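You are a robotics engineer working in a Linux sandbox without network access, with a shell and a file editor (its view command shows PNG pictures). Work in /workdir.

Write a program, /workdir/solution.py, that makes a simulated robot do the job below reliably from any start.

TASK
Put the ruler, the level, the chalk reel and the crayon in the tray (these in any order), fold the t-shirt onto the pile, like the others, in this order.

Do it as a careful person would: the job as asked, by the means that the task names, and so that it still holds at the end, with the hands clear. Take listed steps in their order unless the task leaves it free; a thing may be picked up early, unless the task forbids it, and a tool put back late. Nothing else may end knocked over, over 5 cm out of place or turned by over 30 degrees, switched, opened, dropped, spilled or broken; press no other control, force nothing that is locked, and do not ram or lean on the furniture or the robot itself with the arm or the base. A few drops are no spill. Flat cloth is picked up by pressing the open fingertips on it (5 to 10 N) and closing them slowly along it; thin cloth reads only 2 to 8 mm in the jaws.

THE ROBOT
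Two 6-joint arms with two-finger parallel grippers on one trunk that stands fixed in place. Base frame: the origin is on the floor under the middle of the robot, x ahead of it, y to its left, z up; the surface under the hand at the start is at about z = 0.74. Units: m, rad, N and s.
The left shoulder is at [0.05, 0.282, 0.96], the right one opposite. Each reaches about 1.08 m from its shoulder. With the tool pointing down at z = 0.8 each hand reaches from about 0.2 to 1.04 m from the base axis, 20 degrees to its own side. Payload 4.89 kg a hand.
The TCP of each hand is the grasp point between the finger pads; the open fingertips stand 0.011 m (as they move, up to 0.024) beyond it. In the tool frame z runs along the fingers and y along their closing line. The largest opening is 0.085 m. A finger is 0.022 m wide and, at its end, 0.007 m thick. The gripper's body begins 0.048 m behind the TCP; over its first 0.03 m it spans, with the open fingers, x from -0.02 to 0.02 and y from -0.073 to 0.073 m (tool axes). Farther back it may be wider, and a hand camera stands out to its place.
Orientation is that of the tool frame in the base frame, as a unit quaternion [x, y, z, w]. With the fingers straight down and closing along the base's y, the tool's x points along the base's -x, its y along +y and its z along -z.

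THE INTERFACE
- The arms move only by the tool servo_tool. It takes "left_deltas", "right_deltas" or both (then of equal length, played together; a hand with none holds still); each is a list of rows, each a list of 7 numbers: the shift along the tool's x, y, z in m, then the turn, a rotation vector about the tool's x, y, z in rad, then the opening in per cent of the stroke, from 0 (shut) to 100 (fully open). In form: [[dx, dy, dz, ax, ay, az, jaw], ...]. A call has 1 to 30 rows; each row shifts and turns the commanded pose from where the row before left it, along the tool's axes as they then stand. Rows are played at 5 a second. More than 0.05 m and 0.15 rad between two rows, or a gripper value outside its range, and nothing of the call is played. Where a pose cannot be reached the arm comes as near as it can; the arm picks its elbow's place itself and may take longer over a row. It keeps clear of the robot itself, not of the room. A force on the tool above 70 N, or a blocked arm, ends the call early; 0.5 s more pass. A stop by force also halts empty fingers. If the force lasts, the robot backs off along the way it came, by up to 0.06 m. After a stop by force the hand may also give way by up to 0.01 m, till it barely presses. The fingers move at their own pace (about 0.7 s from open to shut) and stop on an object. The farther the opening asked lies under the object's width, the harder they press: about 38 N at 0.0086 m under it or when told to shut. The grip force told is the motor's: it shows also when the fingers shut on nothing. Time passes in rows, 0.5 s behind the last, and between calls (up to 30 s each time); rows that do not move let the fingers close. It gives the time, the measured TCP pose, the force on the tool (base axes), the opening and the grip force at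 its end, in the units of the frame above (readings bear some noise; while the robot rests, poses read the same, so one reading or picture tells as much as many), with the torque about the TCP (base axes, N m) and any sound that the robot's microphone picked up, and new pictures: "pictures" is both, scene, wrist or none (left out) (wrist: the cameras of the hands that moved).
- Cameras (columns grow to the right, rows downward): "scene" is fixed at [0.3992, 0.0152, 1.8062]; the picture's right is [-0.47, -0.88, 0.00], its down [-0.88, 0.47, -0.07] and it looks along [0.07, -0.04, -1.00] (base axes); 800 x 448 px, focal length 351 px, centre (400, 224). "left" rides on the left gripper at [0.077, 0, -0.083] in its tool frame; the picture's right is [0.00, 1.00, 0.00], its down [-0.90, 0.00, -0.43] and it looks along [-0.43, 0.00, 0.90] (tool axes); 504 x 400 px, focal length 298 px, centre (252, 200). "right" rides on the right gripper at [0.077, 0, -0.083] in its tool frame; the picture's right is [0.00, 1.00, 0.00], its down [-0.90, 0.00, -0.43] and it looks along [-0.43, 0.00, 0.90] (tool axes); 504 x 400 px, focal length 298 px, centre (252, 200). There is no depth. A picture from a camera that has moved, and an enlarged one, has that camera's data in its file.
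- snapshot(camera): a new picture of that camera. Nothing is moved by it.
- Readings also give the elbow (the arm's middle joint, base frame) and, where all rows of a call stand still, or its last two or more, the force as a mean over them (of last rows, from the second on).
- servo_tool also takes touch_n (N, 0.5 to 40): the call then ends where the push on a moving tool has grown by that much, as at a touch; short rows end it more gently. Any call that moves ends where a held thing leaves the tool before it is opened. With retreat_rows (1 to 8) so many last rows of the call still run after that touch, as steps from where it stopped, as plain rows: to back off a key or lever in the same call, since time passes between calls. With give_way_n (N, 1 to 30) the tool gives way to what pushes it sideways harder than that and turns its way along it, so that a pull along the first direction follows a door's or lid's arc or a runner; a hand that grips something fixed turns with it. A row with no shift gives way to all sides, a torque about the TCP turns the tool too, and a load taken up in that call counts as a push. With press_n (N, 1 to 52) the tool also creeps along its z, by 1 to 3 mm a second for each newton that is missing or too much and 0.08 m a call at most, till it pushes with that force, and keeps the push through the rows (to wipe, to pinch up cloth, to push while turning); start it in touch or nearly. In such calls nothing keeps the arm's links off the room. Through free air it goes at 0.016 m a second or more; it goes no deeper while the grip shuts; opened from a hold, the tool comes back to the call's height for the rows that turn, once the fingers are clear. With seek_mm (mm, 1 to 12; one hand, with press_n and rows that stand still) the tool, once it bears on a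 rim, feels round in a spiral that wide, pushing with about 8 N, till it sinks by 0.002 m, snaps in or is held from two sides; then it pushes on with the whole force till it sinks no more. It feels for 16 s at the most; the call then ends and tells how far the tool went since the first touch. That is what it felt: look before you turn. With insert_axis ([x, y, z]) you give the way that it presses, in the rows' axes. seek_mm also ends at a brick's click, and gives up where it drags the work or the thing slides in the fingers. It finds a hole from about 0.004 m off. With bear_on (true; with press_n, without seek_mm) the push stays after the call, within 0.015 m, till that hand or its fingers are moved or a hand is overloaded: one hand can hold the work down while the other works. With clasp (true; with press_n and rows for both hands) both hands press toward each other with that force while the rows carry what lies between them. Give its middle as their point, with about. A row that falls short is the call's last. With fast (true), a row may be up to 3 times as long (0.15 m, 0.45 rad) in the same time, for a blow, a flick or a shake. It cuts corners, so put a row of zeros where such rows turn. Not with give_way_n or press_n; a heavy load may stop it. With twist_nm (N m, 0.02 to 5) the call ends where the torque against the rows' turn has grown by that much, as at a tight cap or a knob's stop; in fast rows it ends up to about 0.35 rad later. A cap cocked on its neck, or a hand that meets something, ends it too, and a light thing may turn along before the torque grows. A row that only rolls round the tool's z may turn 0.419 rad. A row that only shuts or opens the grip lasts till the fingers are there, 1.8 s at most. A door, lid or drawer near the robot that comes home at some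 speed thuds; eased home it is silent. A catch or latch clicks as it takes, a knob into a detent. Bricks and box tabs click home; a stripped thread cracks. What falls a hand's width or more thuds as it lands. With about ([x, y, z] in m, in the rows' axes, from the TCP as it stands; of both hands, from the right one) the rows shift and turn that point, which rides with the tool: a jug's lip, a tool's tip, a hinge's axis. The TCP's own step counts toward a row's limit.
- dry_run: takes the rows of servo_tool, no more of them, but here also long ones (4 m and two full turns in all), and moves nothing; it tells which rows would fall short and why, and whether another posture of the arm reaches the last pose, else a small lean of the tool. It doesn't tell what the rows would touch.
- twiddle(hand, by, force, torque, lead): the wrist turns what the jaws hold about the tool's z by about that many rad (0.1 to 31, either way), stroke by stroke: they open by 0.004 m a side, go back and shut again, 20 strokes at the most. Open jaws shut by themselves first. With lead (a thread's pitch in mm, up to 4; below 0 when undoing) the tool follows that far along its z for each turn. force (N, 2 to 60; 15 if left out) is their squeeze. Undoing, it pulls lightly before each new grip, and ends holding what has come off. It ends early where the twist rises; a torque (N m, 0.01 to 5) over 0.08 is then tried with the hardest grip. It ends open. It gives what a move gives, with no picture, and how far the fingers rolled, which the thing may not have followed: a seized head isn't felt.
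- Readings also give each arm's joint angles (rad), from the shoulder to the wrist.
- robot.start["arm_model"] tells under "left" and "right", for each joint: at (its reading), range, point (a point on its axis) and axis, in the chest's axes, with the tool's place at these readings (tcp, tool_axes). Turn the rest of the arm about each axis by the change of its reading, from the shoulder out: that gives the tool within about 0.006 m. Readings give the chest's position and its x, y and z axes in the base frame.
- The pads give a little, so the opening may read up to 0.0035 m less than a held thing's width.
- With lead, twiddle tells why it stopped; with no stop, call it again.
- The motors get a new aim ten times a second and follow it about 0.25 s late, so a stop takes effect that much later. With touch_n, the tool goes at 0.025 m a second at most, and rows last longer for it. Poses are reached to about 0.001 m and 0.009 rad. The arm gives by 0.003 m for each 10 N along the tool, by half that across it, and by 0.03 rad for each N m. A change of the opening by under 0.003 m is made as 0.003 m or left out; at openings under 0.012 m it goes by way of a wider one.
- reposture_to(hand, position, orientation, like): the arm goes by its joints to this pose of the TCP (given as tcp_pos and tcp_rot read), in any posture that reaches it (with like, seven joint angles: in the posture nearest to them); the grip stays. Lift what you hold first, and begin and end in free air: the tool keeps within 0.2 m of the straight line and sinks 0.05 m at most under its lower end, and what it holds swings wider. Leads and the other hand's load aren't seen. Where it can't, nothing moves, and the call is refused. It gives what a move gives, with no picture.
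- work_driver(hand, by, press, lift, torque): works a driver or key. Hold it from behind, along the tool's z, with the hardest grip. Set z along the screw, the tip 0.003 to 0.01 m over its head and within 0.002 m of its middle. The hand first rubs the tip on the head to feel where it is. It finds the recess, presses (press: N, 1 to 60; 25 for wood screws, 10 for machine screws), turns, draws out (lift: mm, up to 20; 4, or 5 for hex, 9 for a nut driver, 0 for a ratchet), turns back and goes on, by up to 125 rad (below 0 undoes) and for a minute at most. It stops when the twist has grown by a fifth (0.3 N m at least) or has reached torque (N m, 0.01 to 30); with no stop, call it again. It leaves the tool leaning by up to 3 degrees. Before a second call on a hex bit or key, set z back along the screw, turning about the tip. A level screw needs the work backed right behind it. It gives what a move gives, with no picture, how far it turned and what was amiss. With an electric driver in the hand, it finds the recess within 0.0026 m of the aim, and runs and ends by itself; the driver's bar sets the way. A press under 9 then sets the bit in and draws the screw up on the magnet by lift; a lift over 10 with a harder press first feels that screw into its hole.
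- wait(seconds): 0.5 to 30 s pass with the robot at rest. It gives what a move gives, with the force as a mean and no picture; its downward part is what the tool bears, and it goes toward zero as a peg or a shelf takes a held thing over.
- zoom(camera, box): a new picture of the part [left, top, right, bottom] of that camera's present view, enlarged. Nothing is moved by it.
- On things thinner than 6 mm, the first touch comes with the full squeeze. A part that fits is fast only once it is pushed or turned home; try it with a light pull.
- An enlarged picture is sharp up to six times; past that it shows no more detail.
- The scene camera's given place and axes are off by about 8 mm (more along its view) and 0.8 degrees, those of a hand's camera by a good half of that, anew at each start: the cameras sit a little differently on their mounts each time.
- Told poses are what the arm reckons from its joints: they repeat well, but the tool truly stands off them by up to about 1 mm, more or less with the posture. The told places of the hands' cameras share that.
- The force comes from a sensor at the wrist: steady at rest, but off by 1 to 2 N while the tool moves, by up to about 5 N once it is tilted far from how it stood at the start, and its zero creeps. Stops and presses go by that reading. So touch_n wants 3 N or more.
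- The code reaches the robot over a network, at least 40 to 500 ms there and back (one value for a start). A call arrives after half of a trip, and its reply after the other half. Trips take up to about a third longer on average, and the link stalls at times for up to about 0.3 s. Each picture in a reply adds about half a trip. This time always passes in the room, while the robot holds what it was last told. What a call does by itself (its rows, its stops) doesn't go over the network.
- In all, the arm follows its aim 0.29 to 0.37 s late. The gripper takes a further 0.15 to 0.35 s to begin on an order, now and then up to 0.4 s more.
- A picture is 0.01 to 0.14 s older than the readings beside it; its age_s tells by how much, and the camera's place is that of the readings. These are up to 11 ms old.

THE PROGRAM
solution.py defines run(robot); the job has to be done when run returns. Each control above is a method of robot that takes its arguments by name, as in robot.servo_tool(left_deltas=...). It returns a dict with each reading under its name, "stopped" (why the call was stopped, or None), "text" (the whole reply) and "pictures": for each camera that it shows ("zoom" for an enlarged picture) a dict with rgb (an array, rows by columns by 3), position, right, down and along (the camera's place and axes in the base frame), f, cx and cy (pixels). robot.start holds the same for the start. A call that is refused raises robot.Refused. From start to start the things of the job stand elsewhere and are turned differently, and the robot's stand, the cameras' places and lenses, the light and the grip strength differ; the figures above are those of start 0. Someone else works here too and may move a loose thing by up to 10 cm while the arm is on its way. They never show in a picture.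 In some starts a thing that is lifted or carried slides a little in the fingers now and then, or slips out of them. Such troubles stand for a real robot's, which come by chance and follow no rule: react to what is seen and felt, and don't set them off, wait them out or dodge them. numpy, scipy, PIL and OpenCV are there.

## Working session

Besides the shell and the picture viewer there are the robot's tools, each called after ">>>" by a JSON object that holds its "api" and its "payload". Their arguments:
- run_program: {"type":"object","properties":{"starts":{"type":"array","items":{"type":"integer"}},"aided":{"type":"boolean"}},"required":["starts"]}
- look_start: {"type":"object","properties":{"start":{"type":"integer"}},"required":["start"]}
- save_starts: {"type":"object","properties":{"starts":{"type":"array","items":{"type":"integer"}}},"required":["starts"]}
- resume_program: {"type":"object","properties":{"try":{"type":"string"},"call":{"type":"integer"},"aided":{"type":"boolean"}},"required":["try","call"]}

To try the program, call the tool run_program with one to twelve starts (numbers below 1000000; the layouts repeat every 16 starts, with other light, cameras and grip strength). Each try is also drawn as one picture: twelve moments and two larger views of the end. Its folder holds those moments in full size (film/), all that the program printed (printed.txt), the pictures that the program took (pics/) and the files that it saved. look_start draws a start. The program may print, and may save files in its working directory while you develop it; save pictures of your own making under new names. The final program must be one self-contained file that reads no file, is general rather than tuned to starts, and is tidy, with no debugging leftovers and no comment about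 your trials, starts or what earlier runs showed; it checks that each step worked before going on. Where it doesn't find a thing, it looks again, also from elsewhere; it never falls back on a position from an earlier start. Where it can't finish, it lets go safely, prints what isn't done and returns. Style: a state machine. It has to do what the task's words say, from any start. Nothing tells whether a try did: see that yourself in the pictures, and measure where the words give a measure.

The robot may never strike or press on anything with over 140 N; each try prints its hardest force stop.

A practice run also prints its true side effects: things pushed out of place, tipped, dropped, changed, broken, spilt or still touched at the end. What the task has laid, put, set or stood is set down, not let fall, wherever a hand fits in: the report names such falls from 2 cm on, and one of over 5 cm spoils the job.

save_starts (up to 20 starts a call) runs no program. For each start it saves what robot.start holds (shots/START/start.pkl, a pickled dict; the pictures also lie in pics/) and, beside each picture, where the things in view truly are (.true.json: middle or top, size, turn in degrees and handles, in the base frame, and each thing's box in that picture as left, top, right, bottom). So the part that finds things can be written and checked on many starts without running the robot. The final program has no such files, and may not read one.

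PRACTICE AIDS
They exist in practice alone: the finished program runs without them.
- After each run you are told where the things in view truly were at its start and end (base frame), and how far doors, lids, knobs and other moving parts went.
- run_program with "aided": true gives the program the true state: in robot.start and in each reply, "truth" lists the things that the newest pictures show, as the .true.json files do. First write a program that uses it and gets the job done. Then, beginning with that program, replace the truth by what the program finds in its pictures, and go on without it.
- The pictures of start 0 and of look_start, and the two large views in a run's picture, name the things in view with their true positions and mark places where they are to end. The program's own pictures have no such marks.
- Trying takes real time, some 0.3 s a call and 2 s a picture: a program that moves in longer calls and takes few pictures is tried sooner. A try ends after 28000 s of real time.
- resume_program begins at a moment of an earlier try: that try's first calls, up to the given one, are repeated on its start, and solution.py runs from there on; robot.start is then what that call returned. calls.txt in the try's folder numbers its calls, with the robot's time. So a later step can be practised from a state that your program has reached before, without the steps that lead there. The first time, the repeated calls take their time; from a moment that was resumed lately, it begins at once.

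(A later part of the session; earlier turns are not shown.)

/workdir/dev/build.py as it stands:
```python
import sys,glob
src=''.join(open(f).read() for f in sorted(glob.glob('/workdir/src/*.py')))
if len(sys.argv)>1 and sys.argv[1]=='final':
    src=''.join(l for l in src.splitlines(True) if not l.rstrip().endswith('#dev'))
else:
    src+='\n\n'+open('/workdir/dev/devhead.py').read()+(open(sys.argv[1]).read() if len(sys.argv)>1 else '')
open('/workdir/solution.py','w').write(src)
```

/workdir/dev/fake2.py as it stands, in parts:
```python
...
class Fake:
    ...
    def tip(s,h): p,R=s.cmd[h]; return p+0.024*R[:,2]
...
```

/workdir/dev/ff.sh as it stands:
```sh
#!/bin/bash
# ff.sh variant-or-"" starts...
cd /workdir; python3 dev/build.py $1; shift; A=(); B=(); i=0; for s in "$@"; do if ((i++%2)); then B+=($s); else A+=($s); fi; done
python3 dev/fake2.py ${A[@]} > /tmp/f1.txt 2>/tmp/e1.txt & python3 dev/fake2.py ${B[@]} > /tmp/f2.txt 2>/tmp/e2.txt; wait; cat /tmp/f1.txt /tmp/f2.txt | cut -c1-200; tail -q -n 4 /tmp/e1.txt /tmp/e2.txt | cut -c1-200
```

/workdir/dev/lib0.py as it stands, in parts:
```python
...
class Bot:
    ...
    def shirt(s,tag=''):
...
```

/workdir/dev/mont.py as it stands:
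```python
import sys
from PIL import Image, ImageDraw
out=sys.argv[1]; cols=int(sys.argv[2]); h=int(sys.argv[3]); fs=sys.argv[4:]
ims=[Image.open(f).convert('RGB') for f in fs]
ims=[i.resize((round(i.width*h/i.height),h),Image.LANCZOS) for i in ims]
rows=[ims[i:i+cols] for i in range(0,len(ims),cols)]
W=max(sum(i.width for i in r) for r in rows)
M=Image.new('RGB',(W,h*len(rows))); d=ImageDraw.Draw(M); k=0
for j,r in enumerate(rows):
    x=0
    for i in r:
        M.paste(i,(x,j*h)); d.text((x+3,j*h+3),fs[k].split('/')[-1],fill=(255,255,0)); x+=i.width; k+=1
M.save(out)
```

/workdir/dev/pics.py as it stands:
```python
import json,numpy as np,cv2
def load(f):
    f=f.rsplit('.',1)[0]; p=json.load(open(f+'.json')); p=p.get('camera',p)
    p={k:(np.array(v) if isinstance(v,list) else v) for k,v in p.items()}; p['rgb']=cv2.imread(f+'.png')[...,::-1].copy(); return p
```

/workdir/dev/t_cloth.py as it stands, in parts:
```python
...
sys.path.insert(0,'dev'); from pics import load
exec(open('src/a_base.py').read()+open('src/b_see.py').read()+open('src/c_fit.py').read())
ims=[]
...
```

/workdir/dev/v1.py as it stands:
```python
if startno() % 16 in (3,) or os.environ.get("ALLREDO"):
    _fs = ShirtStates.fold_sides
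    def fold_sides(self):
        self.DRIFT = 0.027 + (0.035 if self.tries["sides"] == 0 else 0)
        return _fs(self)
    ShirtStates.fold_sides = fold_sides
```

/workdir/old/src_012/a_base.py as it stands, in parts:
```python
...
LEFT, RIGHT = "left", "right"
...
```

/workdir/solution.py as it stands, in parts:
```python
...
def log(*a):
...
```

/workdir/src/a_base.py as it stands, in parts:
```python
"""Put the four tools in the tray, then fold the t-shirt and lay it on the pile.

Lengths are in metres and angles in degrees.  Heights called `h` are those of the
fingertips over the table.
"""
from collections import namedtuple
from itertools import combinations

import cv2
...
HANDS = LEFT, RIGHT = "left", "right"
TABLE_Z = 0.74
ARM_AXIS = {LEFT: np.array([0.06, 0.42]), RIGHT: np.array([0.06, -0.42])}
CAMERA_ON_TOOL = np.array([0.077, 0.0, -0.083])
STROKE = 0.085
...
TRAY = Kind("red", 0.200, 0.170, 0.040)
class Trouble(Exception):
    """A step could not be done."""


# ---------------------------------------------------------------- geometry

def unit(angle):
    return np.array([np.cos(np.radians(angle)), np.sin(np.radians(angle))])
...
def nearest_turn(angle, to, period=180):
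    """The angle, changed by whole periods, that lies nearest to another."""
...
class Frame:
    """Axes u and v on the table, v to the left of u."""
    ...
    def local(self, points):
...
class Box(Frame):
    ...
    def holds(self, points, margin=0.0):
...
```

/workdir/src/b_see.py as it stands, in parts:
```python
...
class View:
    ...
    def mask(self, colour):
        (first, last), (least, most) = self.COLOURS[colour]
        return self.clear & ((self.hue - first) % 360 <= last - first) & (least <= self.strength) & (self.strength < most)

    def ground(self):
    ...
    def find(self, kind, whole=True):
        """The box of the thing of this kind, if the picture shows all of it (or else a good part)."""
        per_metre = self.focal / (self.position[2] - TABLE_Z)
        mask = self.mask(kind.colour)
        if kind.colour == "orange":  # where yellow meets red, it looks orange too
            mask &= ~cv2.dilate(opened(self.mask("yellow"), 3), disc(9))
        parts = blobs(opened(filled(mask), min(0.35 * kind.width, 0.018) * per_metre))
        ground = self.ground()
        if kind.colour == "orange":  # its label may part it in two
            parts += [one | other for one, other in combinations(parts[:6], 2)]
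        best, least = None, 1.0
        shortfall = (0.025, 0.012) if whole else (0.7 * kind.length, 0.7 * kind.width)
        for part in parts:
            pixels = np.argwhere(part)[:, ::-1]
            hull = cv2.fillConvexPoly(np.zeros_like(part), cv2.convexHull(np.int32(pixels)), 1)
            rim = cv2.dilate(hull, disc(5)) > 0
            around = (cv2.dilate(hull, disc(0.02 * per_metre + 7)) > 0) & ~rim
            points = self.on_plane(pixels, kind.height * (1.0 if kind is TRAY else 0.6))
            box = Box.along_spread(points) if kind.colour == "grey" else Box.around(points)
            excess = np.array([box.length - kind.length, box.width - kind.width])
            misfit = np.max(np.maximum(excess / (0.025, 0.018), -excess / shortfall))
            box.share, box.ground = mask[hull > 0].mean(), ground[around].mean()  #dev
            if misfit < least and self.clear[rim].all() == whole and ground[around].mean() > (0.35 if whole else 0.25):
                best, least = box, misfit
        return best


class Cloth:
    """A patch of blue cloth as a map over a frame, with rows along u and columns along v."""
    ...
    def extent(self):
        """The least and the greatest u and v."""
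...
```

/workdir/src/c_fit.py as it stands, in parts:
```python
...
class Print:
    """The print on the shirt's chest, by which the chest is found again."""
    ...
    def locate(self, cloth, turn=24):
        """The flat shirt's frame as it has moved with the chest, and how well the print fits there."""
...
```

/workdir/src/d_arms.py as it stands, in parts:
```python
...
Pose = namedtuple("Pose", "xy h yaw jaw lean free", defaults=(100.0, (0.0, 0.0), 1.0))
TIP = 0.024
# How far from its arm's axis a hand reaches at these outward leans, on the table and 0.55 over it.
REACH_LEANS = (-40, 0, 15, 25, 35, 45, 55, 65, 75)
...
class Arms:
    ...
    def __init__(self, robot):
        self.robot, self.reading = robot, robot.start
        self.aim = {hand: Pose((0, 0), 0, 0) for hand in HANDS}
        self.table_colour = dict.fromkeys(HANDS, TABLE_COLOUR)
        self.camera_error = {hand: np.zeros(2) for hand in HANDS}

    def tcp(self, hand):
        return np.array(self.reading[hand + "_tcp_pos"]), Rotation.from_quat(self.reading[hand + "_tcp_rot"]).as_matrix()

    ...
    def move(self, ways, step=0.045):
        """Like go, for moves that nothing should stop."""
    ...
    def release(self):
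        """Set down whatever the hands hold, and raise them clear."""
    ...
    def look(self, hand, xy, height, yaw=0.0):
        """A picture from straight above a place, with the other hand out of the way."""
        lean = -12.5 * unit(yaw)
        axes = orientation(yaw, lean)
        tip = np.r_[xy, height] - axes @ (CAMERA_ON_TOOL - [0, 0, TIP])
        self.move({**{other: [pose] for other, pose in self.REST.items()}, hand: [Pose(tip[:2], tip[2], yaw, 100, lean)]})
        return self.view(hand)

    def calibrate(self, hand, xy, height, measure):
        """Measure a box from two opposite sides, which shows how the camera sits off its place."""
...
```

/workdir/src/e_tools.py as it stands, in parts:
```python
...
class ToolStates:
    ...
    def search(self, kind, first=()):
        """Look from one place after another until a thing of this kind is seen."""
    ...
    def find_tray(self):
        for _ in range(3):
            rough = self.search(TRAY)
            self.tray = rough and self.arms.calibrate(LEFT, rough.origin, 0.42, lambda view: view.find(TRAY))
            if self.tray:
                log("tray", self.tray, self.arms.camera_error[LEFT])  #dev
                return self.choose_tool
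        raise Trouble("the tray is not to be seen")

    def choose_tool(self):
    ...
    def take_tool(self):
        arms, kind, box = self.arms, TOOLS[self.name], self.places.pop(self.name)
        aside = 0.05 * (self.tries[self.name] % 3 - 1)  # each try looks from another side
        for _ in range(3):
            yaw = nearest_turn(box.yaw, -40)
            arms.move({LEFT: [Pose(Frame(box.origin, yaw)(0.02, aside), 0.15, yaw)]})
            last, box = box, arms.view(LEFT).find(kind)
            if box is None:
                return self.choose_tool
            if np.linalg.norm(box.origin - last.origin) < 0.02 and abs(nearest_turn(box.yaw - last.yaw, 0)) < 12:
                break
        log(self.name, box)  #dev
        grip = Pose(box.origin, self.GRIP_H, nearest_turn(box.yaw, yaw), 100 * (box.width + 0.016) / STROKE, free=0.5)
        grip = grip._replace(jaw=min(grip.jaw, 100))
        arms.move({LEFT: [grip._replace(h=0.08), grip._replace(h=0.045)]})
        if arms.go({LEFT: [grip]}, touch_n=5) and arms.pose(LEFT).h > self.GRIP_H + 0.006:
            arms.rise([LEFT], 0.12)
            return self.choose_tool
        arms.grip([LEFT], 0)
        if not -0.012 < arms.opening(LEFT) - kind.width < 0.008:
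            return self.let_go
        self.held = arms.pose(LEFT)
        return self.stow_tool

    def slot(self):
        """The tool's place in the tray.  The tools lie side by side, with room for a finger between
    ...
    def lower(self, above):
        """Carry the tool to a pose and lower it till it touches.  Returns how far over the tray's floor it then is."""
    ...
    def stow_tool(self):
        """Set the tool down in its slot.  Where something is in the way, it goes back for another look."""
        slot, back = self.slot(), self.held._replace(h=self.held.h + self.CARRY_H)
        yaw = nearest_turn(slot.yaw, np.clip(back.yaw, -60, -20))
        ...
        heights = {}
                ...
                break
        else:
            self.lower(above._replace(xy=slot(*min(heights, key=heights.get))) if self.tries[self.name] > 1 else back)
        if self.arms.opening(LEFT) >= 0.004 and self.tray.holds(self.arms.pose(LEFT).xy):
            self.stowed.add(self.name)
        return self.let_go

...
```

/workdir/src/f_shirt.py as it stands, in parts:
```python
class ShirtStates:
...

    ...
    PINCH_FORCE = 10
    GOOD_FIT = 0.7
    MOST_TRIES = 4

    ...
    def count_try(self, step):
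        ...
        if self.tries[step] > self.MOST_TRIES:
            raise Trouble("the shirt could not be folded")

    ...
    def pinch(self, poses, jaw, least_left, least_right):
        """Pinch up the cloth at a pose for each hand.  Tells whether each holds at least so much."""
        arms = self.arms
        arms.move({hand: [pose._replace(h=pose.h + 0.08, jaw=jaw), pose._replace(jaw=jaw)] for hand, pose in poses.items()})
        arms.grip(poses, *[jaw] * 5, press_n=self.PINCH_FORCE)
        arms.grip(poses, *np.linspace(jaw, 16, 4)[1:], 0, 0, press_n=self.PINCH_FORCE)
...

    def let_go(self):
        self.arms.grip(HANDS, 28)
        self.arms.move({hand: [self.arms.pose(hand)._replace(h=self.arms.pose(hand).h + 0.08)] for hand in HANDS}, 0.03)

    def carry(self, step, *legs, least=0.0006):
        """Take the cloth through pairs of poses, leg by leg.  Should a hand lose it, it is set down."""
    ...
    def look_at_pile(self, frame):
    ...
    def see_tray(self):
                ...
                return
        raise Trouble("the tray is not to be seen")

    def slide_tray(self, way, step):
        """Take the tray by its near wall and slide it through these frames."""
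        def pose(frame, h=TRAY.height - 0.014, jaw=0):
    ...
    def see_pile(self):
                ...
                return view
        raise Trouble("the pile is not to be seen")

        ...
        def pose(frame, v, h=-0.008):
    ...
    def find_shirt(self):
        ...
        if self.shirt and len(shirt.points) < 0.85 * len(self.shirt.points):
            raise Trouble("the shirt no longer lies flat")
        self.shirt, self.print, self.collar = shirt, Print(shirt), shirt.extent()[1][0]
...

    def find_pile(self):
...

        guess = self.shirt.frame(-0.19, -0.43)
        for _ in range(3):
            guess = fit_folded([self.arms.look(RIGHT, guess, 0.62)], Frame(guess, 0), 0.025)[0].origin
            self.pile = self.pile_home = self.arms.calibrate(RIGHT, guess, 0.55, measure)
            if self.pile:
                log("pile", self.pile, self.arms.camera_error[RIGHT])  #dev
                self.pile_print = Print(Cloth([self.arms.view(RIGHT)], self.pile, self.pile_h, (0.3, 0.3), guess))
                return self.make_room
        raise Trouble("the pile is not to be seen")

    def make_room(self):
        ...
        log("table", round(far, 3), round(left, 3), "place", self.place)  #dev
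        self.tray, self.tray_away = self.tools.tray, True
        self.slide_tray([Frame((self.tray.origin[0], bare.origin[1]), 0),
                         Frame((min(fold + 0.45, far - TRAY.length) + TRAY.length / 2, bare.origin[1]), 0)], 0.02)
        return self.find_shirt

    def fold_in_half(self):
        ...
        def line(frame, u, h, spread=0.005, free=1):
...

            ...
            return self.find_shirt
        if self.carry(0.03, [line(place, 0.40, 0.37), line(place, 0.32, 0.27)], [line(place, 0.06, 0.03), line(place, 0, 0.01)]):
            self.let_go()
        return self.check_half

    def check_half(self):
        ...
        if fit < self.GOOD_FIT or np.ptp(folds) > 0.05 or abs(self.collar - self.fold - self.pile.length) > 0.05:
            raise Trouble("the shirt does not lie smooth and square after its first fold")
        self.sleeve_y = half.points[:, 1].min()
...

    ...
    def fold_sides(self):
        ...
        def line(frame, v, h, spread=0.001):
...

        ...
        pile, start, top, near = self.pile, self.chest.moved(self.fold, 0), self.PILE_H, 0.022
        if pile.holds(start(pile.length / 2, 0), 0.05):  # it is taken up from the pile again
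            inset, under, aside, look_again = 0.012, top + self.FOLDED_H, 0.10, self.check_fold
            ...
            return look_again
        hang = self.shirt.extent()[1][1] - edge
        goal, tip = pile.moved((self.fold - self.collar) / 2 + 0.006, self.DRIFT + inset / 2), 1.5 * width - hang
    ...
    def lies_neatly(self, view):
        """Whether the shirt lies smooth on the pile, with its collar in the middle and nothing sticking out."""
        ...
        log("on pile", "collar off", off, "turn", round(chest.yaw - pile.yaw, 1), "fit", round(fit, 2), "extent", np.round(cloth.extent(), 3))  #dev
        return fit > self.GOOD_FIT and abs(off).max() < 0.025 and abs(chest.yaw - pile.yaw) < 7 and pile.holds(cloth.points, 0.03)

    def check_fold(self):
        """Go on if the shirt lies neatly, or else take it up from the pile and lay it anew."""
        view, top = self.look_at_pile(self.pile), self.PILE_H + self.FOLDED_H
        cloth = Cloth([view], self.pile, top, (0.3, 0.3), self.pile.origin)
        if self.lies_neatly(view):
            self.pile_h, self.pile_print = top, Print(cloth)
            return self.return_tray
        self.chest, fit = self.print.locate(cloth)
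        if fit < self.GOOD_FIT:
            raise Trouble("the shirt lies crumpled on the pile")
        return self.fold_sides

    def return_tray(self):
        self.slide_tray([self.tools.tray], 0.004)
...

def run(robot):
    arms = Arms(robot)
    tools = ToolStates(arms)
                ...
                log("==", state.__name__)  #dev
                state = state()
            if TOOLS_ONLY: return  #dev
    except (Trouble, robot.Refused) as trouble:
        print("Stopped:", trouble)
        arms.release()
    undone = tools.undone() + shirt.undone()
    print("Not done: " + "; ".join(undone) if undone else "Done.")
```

```bash
cd /workdir; for d in runs/020_start{18,26,29,19}; do echo "$d"; echo "   pinches: $(grep press_n $d/log.txt | awk 'NR%2==0' | grep -o 'o=[0-9.-]*' | sed 's/o=//' | paste -sd' ')"; grep -h "^on pile\|inject\|^== fold_s\|held thing" $d/log.txt | cut -c1-130 | sed 's/^/   /'; done; python3 dev/mont.py v/b.png 5 240 $(for s in 18 26; do ls runs/020_start$s/pics/*_right.png | tail -5; done) $(ls runs/020_start29/pics/*_right.png | tail -3)
```

```text
runs/020_start18
   pinches: 0.0051 0.0041 0.0068 0.0054 0.0082 0.0068 0.0061 0.0 0.0 0.0 0.0 0.0 0.0 0.0 0.0 0.0 0.0 0.0 0.0 0.0 0.0 0.0 0.0 0.0
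   == fold_sides
   !! inject sides low
   on pile collar off [0.0075, -0.028] turn 0.0 fit 0.98 extent [[-0.182, -0.158], [0.186, 0.144]]
   == fold_sides
   on pile collar off [0.0115, -0.05] turn 0.0 fit 0.98 extent [[-0.184, -0.146], [0.182, 0.158]]
   == fold_sides
   on pile collar off [0.0106, -0.0533] turn -1.0 fit 0.98 extent [[-0.184, -0.144], [0.182, 0.158]]
   == fold_sides
   on pile collar off [0.0106, -0.0533] turn -1.0 fit 0.98 extent [[-0.184, -0.144], [0.182, 0.158]]
   == fold_sides
runs/020_start26
   pinches: 0.0044 0.006 0.0076 0.0068 0.0084 0.0088 0.0 0.0 0.0 0.0 0.0 0.0 0.0 0.0 0.0 0.0 0.0 0.0 0.0 0.0 0.0 0.0 0.0 0.0
   == fold_sides
   !! inject sides low
   on pile collar off [0.0015, -0.0269] turn 1.0 fit 0.98 extent [[-0.184, -0.158], [0.182, 0.154]]
   == fold_sides
   on pile collar off [0.0057, -0.0678] turn -3.0 fit 0.96 extent [[-0.182, -0.152], [0.178, 0.15]]
   == fold_sides
   on pile collar off [0.0051, -0.0694] turn -3.5 fit 0.97 extent [[-0.18, -0.154], [0.178, 0.15]]
   == fold_sides
   on pile collar off [0.0051, -0.0694] turn -3.5 fit 0.97 extent [[-0.18, -0.154], [0.178, 0.15]]
   == fold_sides
runs/020_start29
   pinches: 0.0044 0.0044 0.008 0.0084 0.0 0.0 0.0 0.0 0.0 0.0
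   == fold_sides
   on pile collar off [0.0049, -0.0428] turn -1.5 fit 0.99 extent [[-0.186, -0.166], [0.18, 0.138]]
   == fold_sides
   on pile collar off [-0.0539, -0.0942] turn -8.0 fit 0.34 extent [[-0.178, -0.156], [0.18, 0.15]]
runs/020_start19
   pinches: 0.0047 0.0047 0.0068 0.0065 0.0072 0.0061
   == fold_sides
   on pile collar off [0.0035, 0.0501] turn 2.5 fit 1.0 extent [[-0.18, -0.134], [0.186, 0.172]]
   == fold_sides
   on pile collar off [0.0075, 0.008] turn 0.0 fit 1.01 extent [[-0.178, -0.134], [0.188, 0.154]]
   on pile collar off [0.0076, 0.0011] turn -1.5 fit 1.0 extent [[-0.176, -0.138], [0.188, 0.154]]
```

View /workdir/v/b.png

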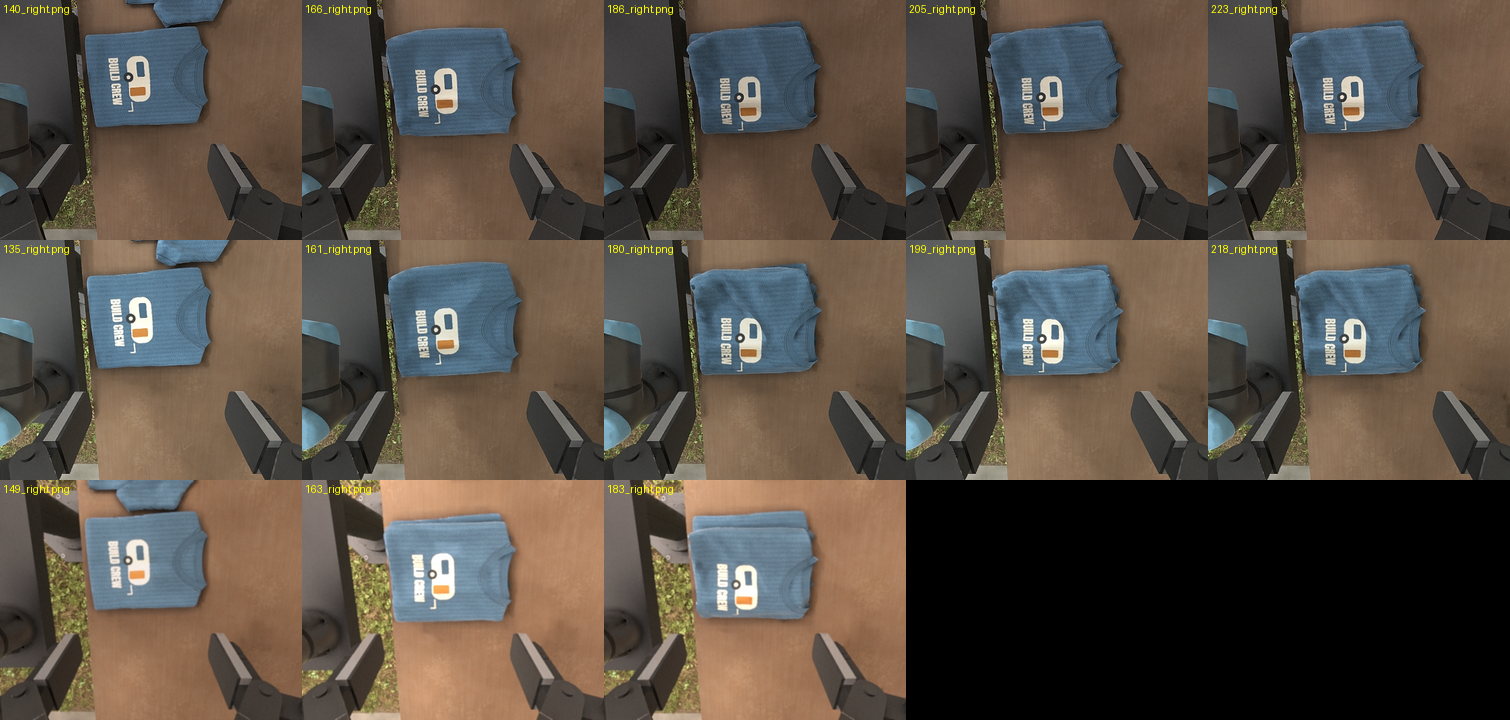

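```bash
cd /workdir && python3 - <<'EOF'
p='src/f_shirt.py'; s=open(p).read()
def rep(a,b,n=1):
    global s
    assert s.count(a)==n,(a,s.count(a)); s=s.replace(a,b)
old=s[s.index("        if pile.holds(start(pile.length / 2, 0), 0.05):"):s.index("        hang = self.shirt.extent()")]
new='''        on_pile = pile.holds(start(pile.length / 2, 0), 0.05)
        inset, under, aside = (0.012, top + self.FOLDED_H, 0.10) if on_pile else (0.0, 0.006, -0.10)
        look_again = self.check_fold if on_pile else self.check_half
        width, edge = pile.width + self.BEND - inset, 0.004 + inset - pile.width / 2
        for failed, least in enumerate((0.0045, 0.004, 0.004)):
            # A pinch that fails leaves a ridge, into which it has drawn some of the chest.
            far, ridge = self.lower_half - 0.038 - 0.012 * failed, edge - (0 if on_pile else 0.011 * failed)
            if (self.pinch(line(start, ridge, under, 0), 60, least, least - 0.001)
                    and self.carry(0.04, [line(start, ridge, under + 0.045)], least=0.003)):
                break
        else:
            return look_again
'''
s=s.replace(old,new)
old=s[s.index("    def check_fold(self):"):s.index("    def return_tray")]
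new='''    def check_fold(self):
        """Lay the shirt anew if it is not neat, as long as the line to take it by lies over the pile."""
        view, top = self.look_at_pile(self.pile), self.PILE_H + self.FOLDED_H
        cloth = Cloth([view], self.pile, top, (0.3, 0.3), self.pile.origin)
        self.chest, fit = self.print.locate(cloth)
        within_reach = fit > self.GOOD_FIT and self.pile.local(self.chest(self.collar / 2, 0))[1] > -0.012
        if not self.lies_neatly(view) and within_reach and self.tries["sides"] < self.MOST_TRIES:
            return self.fold_sides
        self.pile_h, self.pile_print = top, Print(cloth)
        return self.return_tray

'''
s=s.replace(old,new)
rep('''    GOOD_FIT = 0.7
    MOST_TRIES = 4''','''    GOOD_FIT = 0.7
    MOST_TRIES = 3''')
open(p,'w').write(s)
EOF
dev/ff.sh dev/v1.py 3 10; python3 dev/build.py dev/v2.py
```

```text
start 3
Done.
  time 315 calls 123 lean 43 pile off [-0.     0.002] shirt [ 0.006 -0.006] ['table 1.032 0.534 place <0.330,0.240 1.2d>']
start 10
Done.
  time 283 calls 113 lean 39 pile off [-0.     0.002] shirt [ 0.008 -0.008] ['table 0.98 0.534 place <0.330,0.240 1.0d>']
```

>>> {"api": "run_program", "payload": {"starts": [26,18,29]}}

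```text
start 26: the program ran to its end; ended at 356 s after 163 calls; force stops 0; side effects: none; picture: runs/021_start26/film.png
truly, at the start (base frame, m): ruler middle [0.29, 0.237, 0.752], turned 5.0 degrees; tray top [0.52, 0.218, 0.744], turned 96.0 degrees; level middle [0.338, 0.323, 0.749], turned 122.0 degrees; chalk reel middle [0.346, 0.163, 0.755], turned 23.0 degrees; crayon middle [0.362, 0.016, 0.748], turned 28.0 degrees; blue t-shirt middle [0.585, -0.269, 0.742], its own corners (two of the hem, then the upper outer ends) [[0.205, -0.04, 0.742], [0.232, -0.537, 0.742], [0.786, -0.621, 0.741], [0.748, 0.102, 0.742]], the middle of its top edge [0.898, -0.252, 0.742], 100% lying open; tray middle [0.52, 0.218, 0.76], turned -84.0 degrees
truly, at the end (base frame, m): ruler middle [0.561, 0.225, 0.756], turned -85.0 degrees; tray top [0.523, 0.218, 0.744], turned 95.0 degrees; level middle [0.521, 0.199, 0.753], turned 96.0 degrees; chalk reel middle [0.47, 0.244, 0.759], turned -84.0 degrees; crayon middle [0.598, 0.226, 0.752], turned -86.0 degrees; blue t-shirt middle [0.37, -0.735, 0.79], its own corners (two of the hem, then the upper outer ends) [[0.517, -0.675, 0.781], [0.512, -0.791, 0.781], [0.424, -0.689, 0.788], [0.415, -0.767, 0.78]], the middle of its top edge [0.55, -0.752, 0.781], 30% lying open; folded blue t-shirt middle [0.391, -0.72, 0.769], turned -91.0 degrees; folded blue t-shirt middle [0.408, -0.72, 0.749], turned -91.0 degrees; tray middle [0.523, 0.218, 0.76], turned -85.0 degrees
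Done.

start 18: the program ran to its end; ended at 379 s after 163 calls; force stops 0; side effects: none; picture: runs/021_start18/film.png
truly, at the start (base frame, m): ruler middle [0.289, 0.176, 0.752], turned -32.0 degrees; tray top [0.504, 0.078, 0.744], turned 93.0 degrees; level middle [0.316, 0.071, 0.749], turned 5.0 degrees; chalk reel middle [0.259, -0.038, 0.755], turned 20.0 degrees; crayon middle [0.368, 0.333, 0.748], turned -54.0 degrees; blue t-shirt middle [0.585, -0.319, 0.742], its own corners (two of the hem, then the upper outer ends) [[0.205, -0.09, 0.742], [0.231, -0.587, 0.742], [0.786, -0.671, 0.741], [0.748, 0.052, 0.742]], the middle of its top edge [0.898, -0.303, 0.742], 100% lying open; tray middle [0.504, 0.078, 0.76], turned -87.0 degrees
truly, at the end (base frame, m): ruler middle [0.542, 0.085, 0.756], turned -87.0 degrees; tray top [0.506, 0.08, 0.744], turned 93.0 degrees; level middle [0.501, 0.063, 0.753], turned -85.0 degrees; chalk reel middle [0.453, 0.108, 0.759], turned -87.0 degrees; crayon middle [0.577, 0.086, 0.752], turned -87.0 degrees; blue t-shirt middle [0.381, -0.77, 0.79], its own corners (two of the hem, then the upper outer ends) [[0.532, -0.72, 0.781], [0.526, -0.843, 0.781], [0.436, -0.74, 0.79], [0.439, -0.804, 0.783]], the middle of its top edge [0.562, -0.789, 0.781], 30% lying open; folded blue t-shirt middle [0.39, -0.768, 0.769], turned -91.0 degrees; folded blue t-shirt middle [0.407, -0.768, 0.749], turned -91.0 degrees
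Done.

start 29: the program ran to its end; ended at 329 s after 148 calls; force stops 0; side effects: none; picture: runs/021_start29/film.png
truly, at the start (base frame, m): ruler middle [0.415, 0.229, 0.748], turned 136.0 degrees; tray top [0.605, 0.157, 0.744], turned 110.0 degrees; level middle [0.368, 0.121, 0.749], turned -175.0 degrees; chalk reel middle [0.41, 0.05, 0.755], turned -10.0 degrees; crayon middle [0.371, -0.03, 0.748], turned -13.0 degrees; blue t-shirt middle [0.685, -0.319, 0.742], its own corners (two of the hem, then the upper outer ends) [[0.305, -0.09, 0.742], [0.331, -0.587, 0.742], [0.886, -0.671, 0.741], [0.848, 0.052, 0.742]], the middle of its top edge [0.998, -0.303, 0.742], 100% lying open; tray middle [0.605, 0.157, 0.76], turned -70.0 degrees
truly, at the end (base frame, m): ruler middle [0.639, 0.17, 0.752], turned 109.0 degrees; tray top [0.609, 0.157, 0.744], turned 110.0 degrees; level middle [0.61, 0.135, 0.753], turned 112.0 degrees; chalk reel middle [0.551, 0.167, 0.759], turned -68.0 degrees; crayon middle [0.676, 0.184, 0.752], turned -70.0 degrees; blue t-shirt middle [0.484, -0.8, 0.789], its own corners (two of the hem, then the upper outer ends) [[0.624, -0.785, 0.781], [0.628, -0.865, 0.78], [0.536, -0.75, 0.789], [0.53, -0.822, 0.78]], the middle of its top edge [0.662, -0.812, 0.781], 28% lying open; folded blue t-shirt middle [0.491, -0.77, 0.769], turned -90.0 degrees; folded blue t-shirt middle [0.508, -0.77, 0.749], turned -91.0 degrees
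Not done: the t-shirt is not folded neatly on the pile
```

```bash
cd /workdir; for d in runs/021_*; do echo "$d pinches: $(grep press_n $d/log.txt | awk 'NR%2==0' | grep -o 'o=[0-9.-]*' | sed 's/o=//' | paste -sd' ')"; grep -h "^on pile" $d/log.txt | cut -c1-130 | sed 's/^/   /'; done; python3 dev/packet.py 021 -3
```

```text
runs/021_start18 pinches: 0.0041 0.0044 0.0082 0.0068 0.0075 0.0071
   on pile collar off [0.0101, -0.0142] turn -2.5 fit 0.98 extent [[-0.18, -0.156], [0.188, 0.15]]
   on pile collar off [0.0099, -0.0158] turn -3.0 fit 0.98 extent [[-0.178, -0.156], [0.19, 0.148]]
runs/021_start26 pinches: 0.0044 0.0052 0.006 0.008 0.0076 0.0084
   on pile collar off [-0.006, -0.018] turn 0.0 fit 0.98 extent [[-0.192, -0.162], [0.176, 0.144]]
   on pile collar off [-0.006, -0.018] turn 0.0 fit 0.99 extent [[-0.19, -0.16], [0.174, 0.142]]
runs/021_start29 pinches: 0.004 0.0044 0.008 0.0068
   on pile collar off [0.008, -0.032] turn 0.0 fit 0.99 extent [[-0.174, -0.164], [0.185, 0.136]]
   on pile collar off [0.006, -0.032] turn 0.0 fit 0.99 extent [[-0.176, -0.162], [0.184, 0.14]]
```

View /workdir/v/a.png

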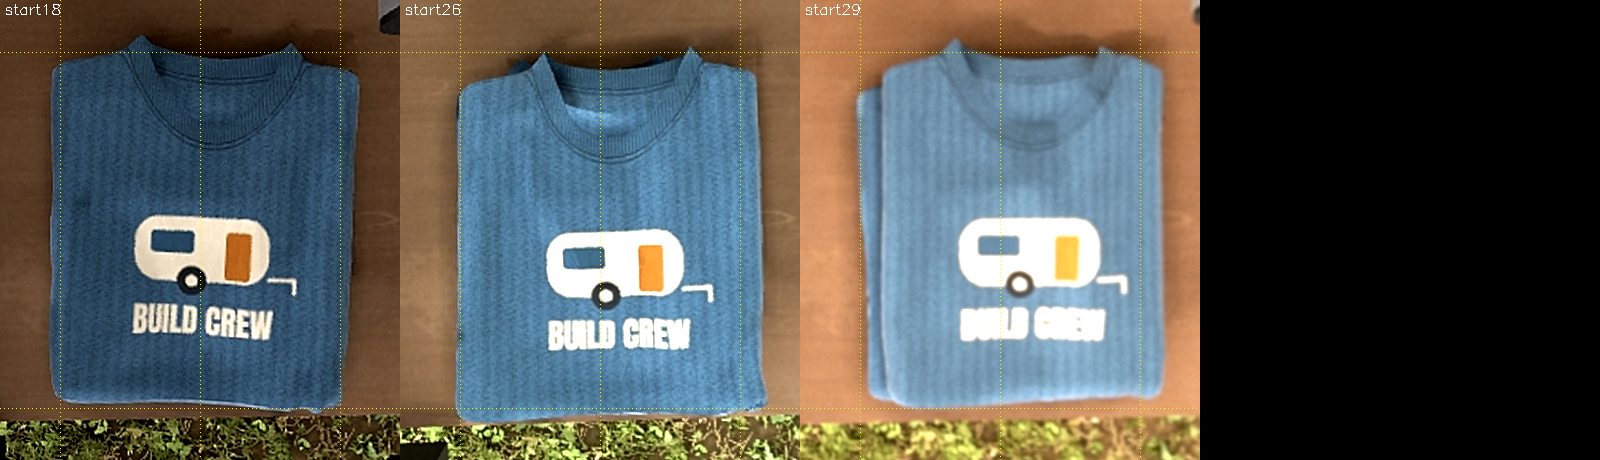

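```bash
cd /workdir && cp -r src old/src_021 && python3 - <<'EOF'
def edit(p,*pairs):
    s=open(p).read()
    for a,b,*n in pairs:
        assert s.count(a)==(n[0] if n else 1),(a,s.count(a)); s=s.replace(a,b)
    open(p,'w').write(s)
edit('src/a_base.py',
('''"""Put the four tools in the tray, then fold the t-shirt and lay it on the pile.

''','''"""Put the four tools in the tray, then fold the t-shirt and lay it on the pile.

The job is a state machine: each state is a method that returns the next state.
'''),
('from collections import namedtuple\n','from collections import namedtuple\nfrom contextlib import suppress\n'),
('''    """A step could not be done."""
''','''    """A step could not be done."""


class NotSeen(Trouble):
    """The pictures do not show what a step needs."""
'''),
('''ARM_AXIS = {LEFT: np.array([0.06, 0.42]), RIGHT: np.array([0.06, -0.42])}''','''ARM_AXIS = {LEFT: np.array([0.06, 0.42]), RIGHT: np.array([0.06, -0.42])}  # about which each arm swings'''))
edit('src/b_see.py',('raise Trouble(','raise NotSeen(',2),
('''        return self.clear & ((self.hue - first) % 360 <= last - first) & (least <= self.strength) & (self.strength < most)''',
'''        in_hue = (self.hue - first) % 360 <= last - first
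        return self.clear & in_hue & (least <= self.strength) & (self.strength < most)'''),
('''            box.share, box.ground = mask[hull > 0].mean(), ground[around].mean()  #dev
''','''            box.share, box.ground = mask[hull > 0].mean(), ground[around].mean()  #dev
'''))
edit('src/c_fit.py',('raise Trouble(','raise NotSeen('))
edit('src/d_arms.py',
('''        self.camera_error = {hand: np.zeros(2) for hand in HANDS}
''','''        self.camera_error = {hand: np.zeros(2) for hand in HANDS}
        self.sidestep = (0.0, 0.0)
'''),
('''        tip = np.r_[xy, height] - axes @ (CAMERA_ON_TOOL - [0, 0, TIP])
        self.move({**{other: [pose] for other, pose in self.REST.items()}, hand: [Pose(tip[:2], tip[2], yaw, 100, lean)]})
''','''        tip = np.r_[np.add(xy, self.sidestep), height] - axes @ (CAMERA_ON_TOOL - [0, 0, TIP])
        poses = {**self.REST, hand: Pose(tip[:2], tip[2], yaw, 100, lean)}
        self.move({each: [pose] for each, pose in poses.items()})
'''),
('''        return np.array(self.reading[hand + "_tcp_pos"]), Rotation.from_quat(self.reading[hand + "_tcp_rot"]).as_matrix()''',
'''        place, turn = self.reading[hand + "_tcp_pos"], self.reading[hand + "_tcp_rot"]
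        return np.array(place), Rotation.from_quat(turn).as_matrix()'''),
('TIP = 0.024\n','TIP = 0.024  # from the TCP to the shut fingertips\n'))
edit('src/e_tools.py',
('''        for _ in range(3):
            rough = self.search(TRAY)
            self.tray = rough and self.arms.calibrate(LEFT, rough.origin, 0.42, lambda view: view.find(TRAY))
            if self.tray:
                log("tray", self.tray, self.arms.camera_error[LEFT])  #dev
                return self.choose_tool
        raise Trouble("the tray is not to be seen")
''','''        rough = self.search(TRAY)
        self.tray = rough and self.arms.calibrate(LEFT, rough.origin, 0.42, lambda view: view.find(TRAY))
        if self.tray is None:
            raise NotSeen("the tray is not to be seen")
        log("tray", self.tray, self.arms.camera_error[LEFT])  #dev
        return self.choose_tool
'''),
('''            raise Trouble("the tray is not to be seen")''','''            raise NotSeen("the tray is not to be seen")'''),
('''        grip = Pose(box.origin, self.GRIP_H, nearest_turn(box.yaw, yaw), 100 * (box.width + 0.016) / STROKE, free=0.5)
        grip = grip._replace(jaw=min(grip.jaw, 100))
''','''        jaw = min(100, 100 * (box.width + 0.016) / STROKE)
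        grip = Pose(box.origin, self.GRIP_H, nearest_turn(box.yaw, yaw), jaw, free=0.5)
'''),
('''            self.lower(above._replace(xy=slot(*min(heights, key=heights.get))) if self.tries[self.name] > 1 else back)
''','''            lowest = above._replace(xy=slot(*min(heights, key=heights.get)))
            self.lower(lowest if self.tries[self.name] > 1 else back)
'''))
edit('src/f_shirt.py',
('0.011 * failed','0.015 * failed'),
('raise Trouble("the tray is not to be seen")','raise NotSeen("the tray is not to be seen")'),
('raise Trouble("the pile is not to be seen")','raise NotSeen("the pile is not to be seen")',2),
('raise Trouble("the shirt no longer lies flat")','raise NotSeen("the shirt no longer lies flat")'),
('raise Trouble("the shirt does not lie smooth','raise NotSeen("the shirt does not lie smooth'),
('self.tray, self.tray_away = self.tools.tray, True','self.tray, self.tray_away = self.tray or self.tools.tray, True'),
('''        arms.move({hand: [pose._replace(h=pose.h + 0.08, jaw=jaw), pose._replace(jaw=jaw)] for hand, pose in poses.items()})
''','''        arms.move({hand: [pose._replace(h=pose.h + up, jaw=jaw) for up in (0.08, 0)] for hand, pose in poses.items()})
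'''),
('''        self.arms.move({hand: [self.arms.pose(hand)._replace(h=self.arms.pose(hand).h + 0.08)] for hand in HANDS}, 0.03)
''','''        poses = {hand: self.arms.pose(hand) for hand in HANDS}
        self.arms.move({hand: [pose._replace(h=pose.h + 0.08)] for hand, pose in poses.items()}, 0.03)
'''),
('''        self.slide_tray([Frame((self.tray.origin[0], bare.origin[1]), 0),
                         Frame((min(fold + 0.45, far - TRAY.length) + TRAY.length / 2, bare.origin[1]), 0)], 0.02)
''','''        aside = min(fold + 0.45, far - TRAY.length) + TRAY.length / 2
        self.slide_tray([Frame((x, bare.origin[1]), 0) for x in (self.tray.origin[0], aside)], 0.02)
'''),
('''        if self.carry(0.03, [line(place, 0.40, 0.37), line(place, 0.32, 0.27)], [line(place, 0.06, 0.03), line(place, 0, 0.01)]):
''','''        if self.carry(0.03, [line(place, 0.40, 0.37), line(place, 0.32, 0.27)],
                      [line(place, 0.06, 0.03), line(place, 0, 0.01)]):
'''),
('''        return fit > self.GOOD_FIT and abs(off).max() < 0.025 and abs(chest.yaw - pile.yaw) < 7 and pile.holds(cloth.points, 0.03)
''','''        return (fit > self.GOOD_FIT and abs(off).max() < 0.025 and abs(chest.yaw - pile.yaw) < 7
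                and pile.holds(cloth.points, 0.03))
'''),
('''def run(robot):
''','''def advance(state, arms):
    """Run a state and return the next.  If it does not see what it needs, it looks again from elsewhere."""
    for arms.sidestep in (0.0, 0.0), (0.03, -0.06), (-0.04, 0.06):
        try:
            return state()
        except NotSeen as trouble:
            missing = trouble
    raise missing


def run(robot):
'''),
('state = state()','state = advance(state, arms)'),
('''    except (Trouble, robot.Refused) as trouble:
        print("Stopped:", trouble)
        arms.release()
''','''    except Exception as trouble:  # whatever it is, the hands have to let go
        print("Stopped:", trouble)
        with suppress(Trouble):
            arms.release()
'''))
EOF
dev/ff.sh "" 0 1 2 3 4 5 6 7 8 9 10 11 12 13 14 15 | grep -c "^Done"; python3 dev/build.py final; awk 'length>120{print FILENAME": "FNR": "length}' solution.py; python3 -m pyflakes solution.py 2>&1 | head; grep -n "log(\|#dev\|open(\|TOOLS_ONLY\|startno" solution.py; wc -l solution.py; sed -n '/^class ShirtStates/,/# ---- handling cloth/p;/# ---- states/,$p' solution.py
```

```text
16
python3.13: No module named pyflakes
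105:    return np.log(rgb[..., ::2] / rgb[..., 1:2])
937 solution.py
class ShirtStates:
    """The states that fold the shirt onto the pile.

    The shirt is folded in half on the table.  Then both its sides are folded under in one hold, as
    it is laid on the pile.  That takes two hands, and the left arm cannot reach the pile, so the
    tray is slid out of the way and the pile is slid nearer.  Both are slid back at the end.
    """

    PILE_H, FOLDED_H = 0.04, 0.02
    BEND = 0.008        # the cloth that the bend of a side's fold takes up
    DRIFT = 0.027       # by which the cloth that is laid follows the hands
    GAP = 0.025         # between the pile and the half-folded shirt
    LEFTMOST = 0.24     # the y up to which the half-folded shirt's middle suits both arms
    PINCH_FORCE = 10
    GOOD_FIT = 0.7
    MOST_TRIES = 3

    def __init__(self, arms, tools):
        self.arms, self.tools = arms, tools
        self.shirt = self.print = self.place = self.chest = None
        self.tray = self.pile = self.pile_home = self.pile_print = None
        self.collar = self.fold = self.lower_half = self.sleeve_y = self.twist = 0.0
        self.pile_h = self.PILE_H
        self.tries = {"half": 0, "sides": 0}
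        self.folded = self.tray_away = self.pile_away = False

    def undone(self):
        return (["the t-shirt is not folded neatly on the pile"] * (not self.folded)
                + ["the tray is not back in its place"] * self.tray_away
                + ["the pile is not back in its place"] * self.pile_away)

    def count_try(self, step):
        self.tries[step] += 1
        if self.tries[step] > self.MOST_TRIES:
            raise Trouble("the shirt could not be folded")

    # ---- handling cloth
    # ---- states

    def find_shirt(self):
        views = [self.arms.look(RIGHT, (0.42, -0.3), 0.6), self.arms.look(RIGHT, (0.70, -0.3), 0.52)]
        shirt = fit_flat_shirt(views, (0.65, -0.3))
        for places in ((-0.2, 0.1), (-0.05,)):
            if not shirt.whole:
                views += [self.arms.look(RIGHT, shirt.frame(u, 0), 0.55) for u in places]
                shirt = fit_flat_shirt(views, shirt.frame.origin)
        if self.shirt and len(shirt.points) < 0.85 * len(self.shirt.points):
            raise NotSeen("the shirt no longer lies flat")
        self.shirt, self.print, self.collar = shirt, Print(shirt), shirt.extent()[1][0]
        return self.fold_in_half if self.place else self.find_pile

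    def find_pile(self):
        def measure(view):
            box, cloth = fit_folded([view], Frame(guess, 0), 0.025)
            return box if cloth.whole and 0.2 < box.width < 0.36 else None

        guess = self.shirt.frame(-0.19, -0.43)
        for _ in range(3):
            guess = fit_folded([self.arms.look(RIGHT, guess, 0.62)], Frame(guess, 0), 0.025)[0].origin
            self.pile = self.pile_home = self.arms.calibrate(RIGHT, guess, 0.55, measure)
            if self.pile:
                self.pile_print = Print(Cloth([self.arms.view(RIGHT)], self.pile, self.pile_h, (0.3, 0.3), guess))
                return self.make_room
        raise NotSeen("the pile is not to be seen")

    def make_room(self):
        """Choose the place for the half-folded shirt at the table's left end, and clear it of the tray."""
        shirt = self.shirt
        bare = Frame((0.68, shirt.frame(0.1, shirt.extent()[1][1] + 0.19)[1]), 0)
        view = self.arms.look(LEFT, bare(0, 0.12), 0.56, -90)
        far, left = bare(view.table_ends(bare.moved(0, 0.08)), view.table_ends(bare.moved(0.08, 0, 90)))
        fold = max(shirt.frame(shirt.extent()[0][0], 0)[0], 0.33)
        self.place = Frame((fold, min(left - 0.25, self.LEFTMOST)), self.pile.yaw)
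        self.tray, self.tray_away = self.tray or self.tools.tray, True
        aside = min(fold + 0.45, far - TRAY.length) + TRAY.length / 2
        self.slide_tray([Frame((x, bare.origin[1]), 0) for x in (self.tray.origin[0], aside)], 0.02)
        return self.find_shirt

    def fold_in_half(self):
        """Lift the shirt by a line across its middle and lay it down with its lower half beneath."""
        def line(frame, u, h, spread=0.005, free=1):
            return {hand: Pose(frame(u, side * (half + spread)), h, frame.yaw - 90 * side, 0, free=free)
                    for hand, side in ((LEFT, 1), (RIGHT, -1))}

        self.count_try("half")
        shirt, place = self.shirt, self.place
        fold = self.collar - self.pile.length
        half = np.diff(shirt.across(fold - 0.04))[0] / 2 - 0.023
        self.lower_half, start = fold - shirt.along(0, 0.15)[0], shirt.frame.moved(fold, 0)
        for inward, jaw, least in (0, 46, 0.003), (0, 46, 0.003), (0.008, 56, 0.003), (0.004, 56, 0.002):
            if (self.pinch(line(start, 0, 0.004, -inward, 0), jaw, least, least)
                    and self.carry(0.04, [line(start, 0, 0.04, 0.005 - inward)], least=0.0015)):
                half -= inward
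                break
        else:
            return self.find_shirt
        if not self.carry(0.04, [line(start.moved(0, 0.12), 0.02, 0.40)], [line(place, 0.41, 0.42)]):
            return self.find_shirt
        if self.carry(0.03, [line(place, 0.40, 0.37), line(place, 0.32, 0.27)],
                      [line(place, 0.06, 0.03), line(place, 0, 0.01)]):
            self.let_go()
        return self.check_half

    def check_half(self):
        middle = self.place.moved(0.18, 0)
        view = self.arms.look(LEFT, middle(0, -0.04), 0.62)
        self.chest, fit = self.print.locate(Cloth([view], middle, 0.008, (0.3, 0.2)))
        half = Cloth([view], self.chest, 0.008, (0.46, 0.39), middle.origin)
        folds = [half.along(v)[0] for v in np.linspace(-0.14, 0.14, 7)]
        self.fold = np.median(folds)
        if fit < self.GOOD_FIT or np.ptp(folds) > 0.05 or abs(self.collar - self.fold - self.pile.length) > 0.05:
            raise NotSeen("the shirt does not lie smooth and square after its first fold")
        self.sleeve_y = half.points[:, 1].min()
        return self.fetch_pile

    def fetch_pile(self):
        self.pile_away = True
        self.slide_pile(Frame((self.pile.origin[0], self.sleeve_y - self.GAP - self.pile.width / 2), self.pile.yaw))
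        return self.fold_sides

    def fold_sides(self):
        """Lift the shirt by the line of its right fold, lay its left side on the pile, and the rest back over that."""
        def line(frame, v, h, spread=0.001):
            return {LEFT: Pose(frame(far + spread, v), h, frame.yaw - 180, 0, free=1.4),
                    RIGHT: Pose(frame(near - spread, v), h, frame.yaw, 0, free=1.4)}

        self.count_try("sides")
        pile, start, top, near = self.pile, self.chest.moved(self.fold, 0), self.PILE_H, 0.022
        on_pile = pile.holds(start(pile.length / 2, 0), 0.05)
        inset, under, aside = (0.012, top + self.FOLDED_H, 0.10) if on_pile else (0.0, 0.006, -0.10)
        look_again = self.check_fold if on_pile else self.check_half
        width, edge = pile.width + self.BEND - inset, 0.004 + inset - pile.width / 2
        for failed, least in enumerate((0.0045, 0.004, 0.004)):
            # A pinch that fails leaves a ridge, into which it has drawn some of the chest.
            far, ridge = self.lower_half - 0.038 - 0.012 * failed, edge - (0 if on_pile else 0.015 * failed)
            if (self.pinch(line(start, ridge, under, 0), 60, least, least - 0.001)
                    and self.carry(0.04, [line(start, ridge, under + 0.045)], least=0.003)):
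                break
        else:
            return look_again
        hang = self.shirt.extent()[1][1] - edge
        goal, tip = pile.moved((self.fold - self.collar) / 2 + 0.006, self.DRIFT + inset / 2), 1.5 * width - hang
        if not self.carry(0.04, [line(start, edge + aside, under + hang - 0.045)],
                          [line(goal, tip - 0.02, top + hang + 0.015)]):
            return look_again
        if self.carry(0.03, [line(goal, tip, top + hang - 0.025), line(goal, width / 2, top + width - 0.01)],
                      [line(goal, 0, top + 0.17), line(goal, -width / 2, top + 0.02)]):
            self.let_go()
        return self.check_fold

    def lies_neatly(self, view):
        """Whether the shirt lies smooth on the pile, with its collar in the middle and nothing sticking out."""
        pile = self.pile
        cloth = Cloth([view], pile, self.PILE_H + self.FOLDED_H / 2, (0.34, 0.34), pile.origin)
        chest, fit = self.print.locate(cloth)
        off = pile.local(chest(self.collar, 0)) - (pile.length / 2, 0)
        return (fit > self.GOOD_FIT and abs(off).max() < 0.025 and abs(chest.yaw - pile.yaw) < 7
                and pile.holds(cloth.points, 0.03))

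    def check_fold(self):
        """Lay the shirt anew if it is not neat, as long as the line to take it by lies over the pile."""
        view, top = self.look_at_pile(self.pile), self.PILE_H + self.FOLDED_H
        cloth = Cloth([view], self.pile, top, (0.3, 0.3), self.pile.origin)
        self.chest, fit = self.print.locate(cloth)
        within_reach = fit > self.GOOD_FIT and self.pile.local(self.chest(self.collar / 2, 0))[1] > -0.012
        if not self.lies_neatly(view) and within_reach and self.tries["sides"] < self.MOST_TRIES:
            return self.fold_sides
        self.pile_h, self.pile_print = top, Print(cloth)
        return self.return_tray

    def return_tray(self):
        self.slide_tray([self.tools.tray], 0.004)
        self.tray_away = False
        return self.return_pile

    def return_pile(self):
        view = self.slide_pile(self.pile_home)
        self.pile_away, self.folded = False, self.lies_neatly(view)
        return None


def advance(state, arms):
    """Run a state and return the next.  If it does not see what it needs, it looks again from elsewhere."""
    for arms.sidestep in (0.0, 0.0), (0.03, -0.06), (-0.04, 0.06):
        try:
            return state()
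        except NotSeen as trouble:
            missing = trouble
    raise missing


def run(robot):
    arms = Arms(robot)
    tools = ToolStates(arms)
    shirt = ShirtStates(arms, tools)
    try:
        for state in (tools.find_tray, shirt.find_shirt):
            while state:
                state = advance(state, arms)
    except Exception as trouble:  # whatever it is, the hands have to let go
        print("Stopped:", trouble)
        with suppress(Trouble):
            arms.release()
    undone = tools.undone() + shirt.undone()
    print("Not done: " + "; ".join(undone) if undone else "Done.")
```

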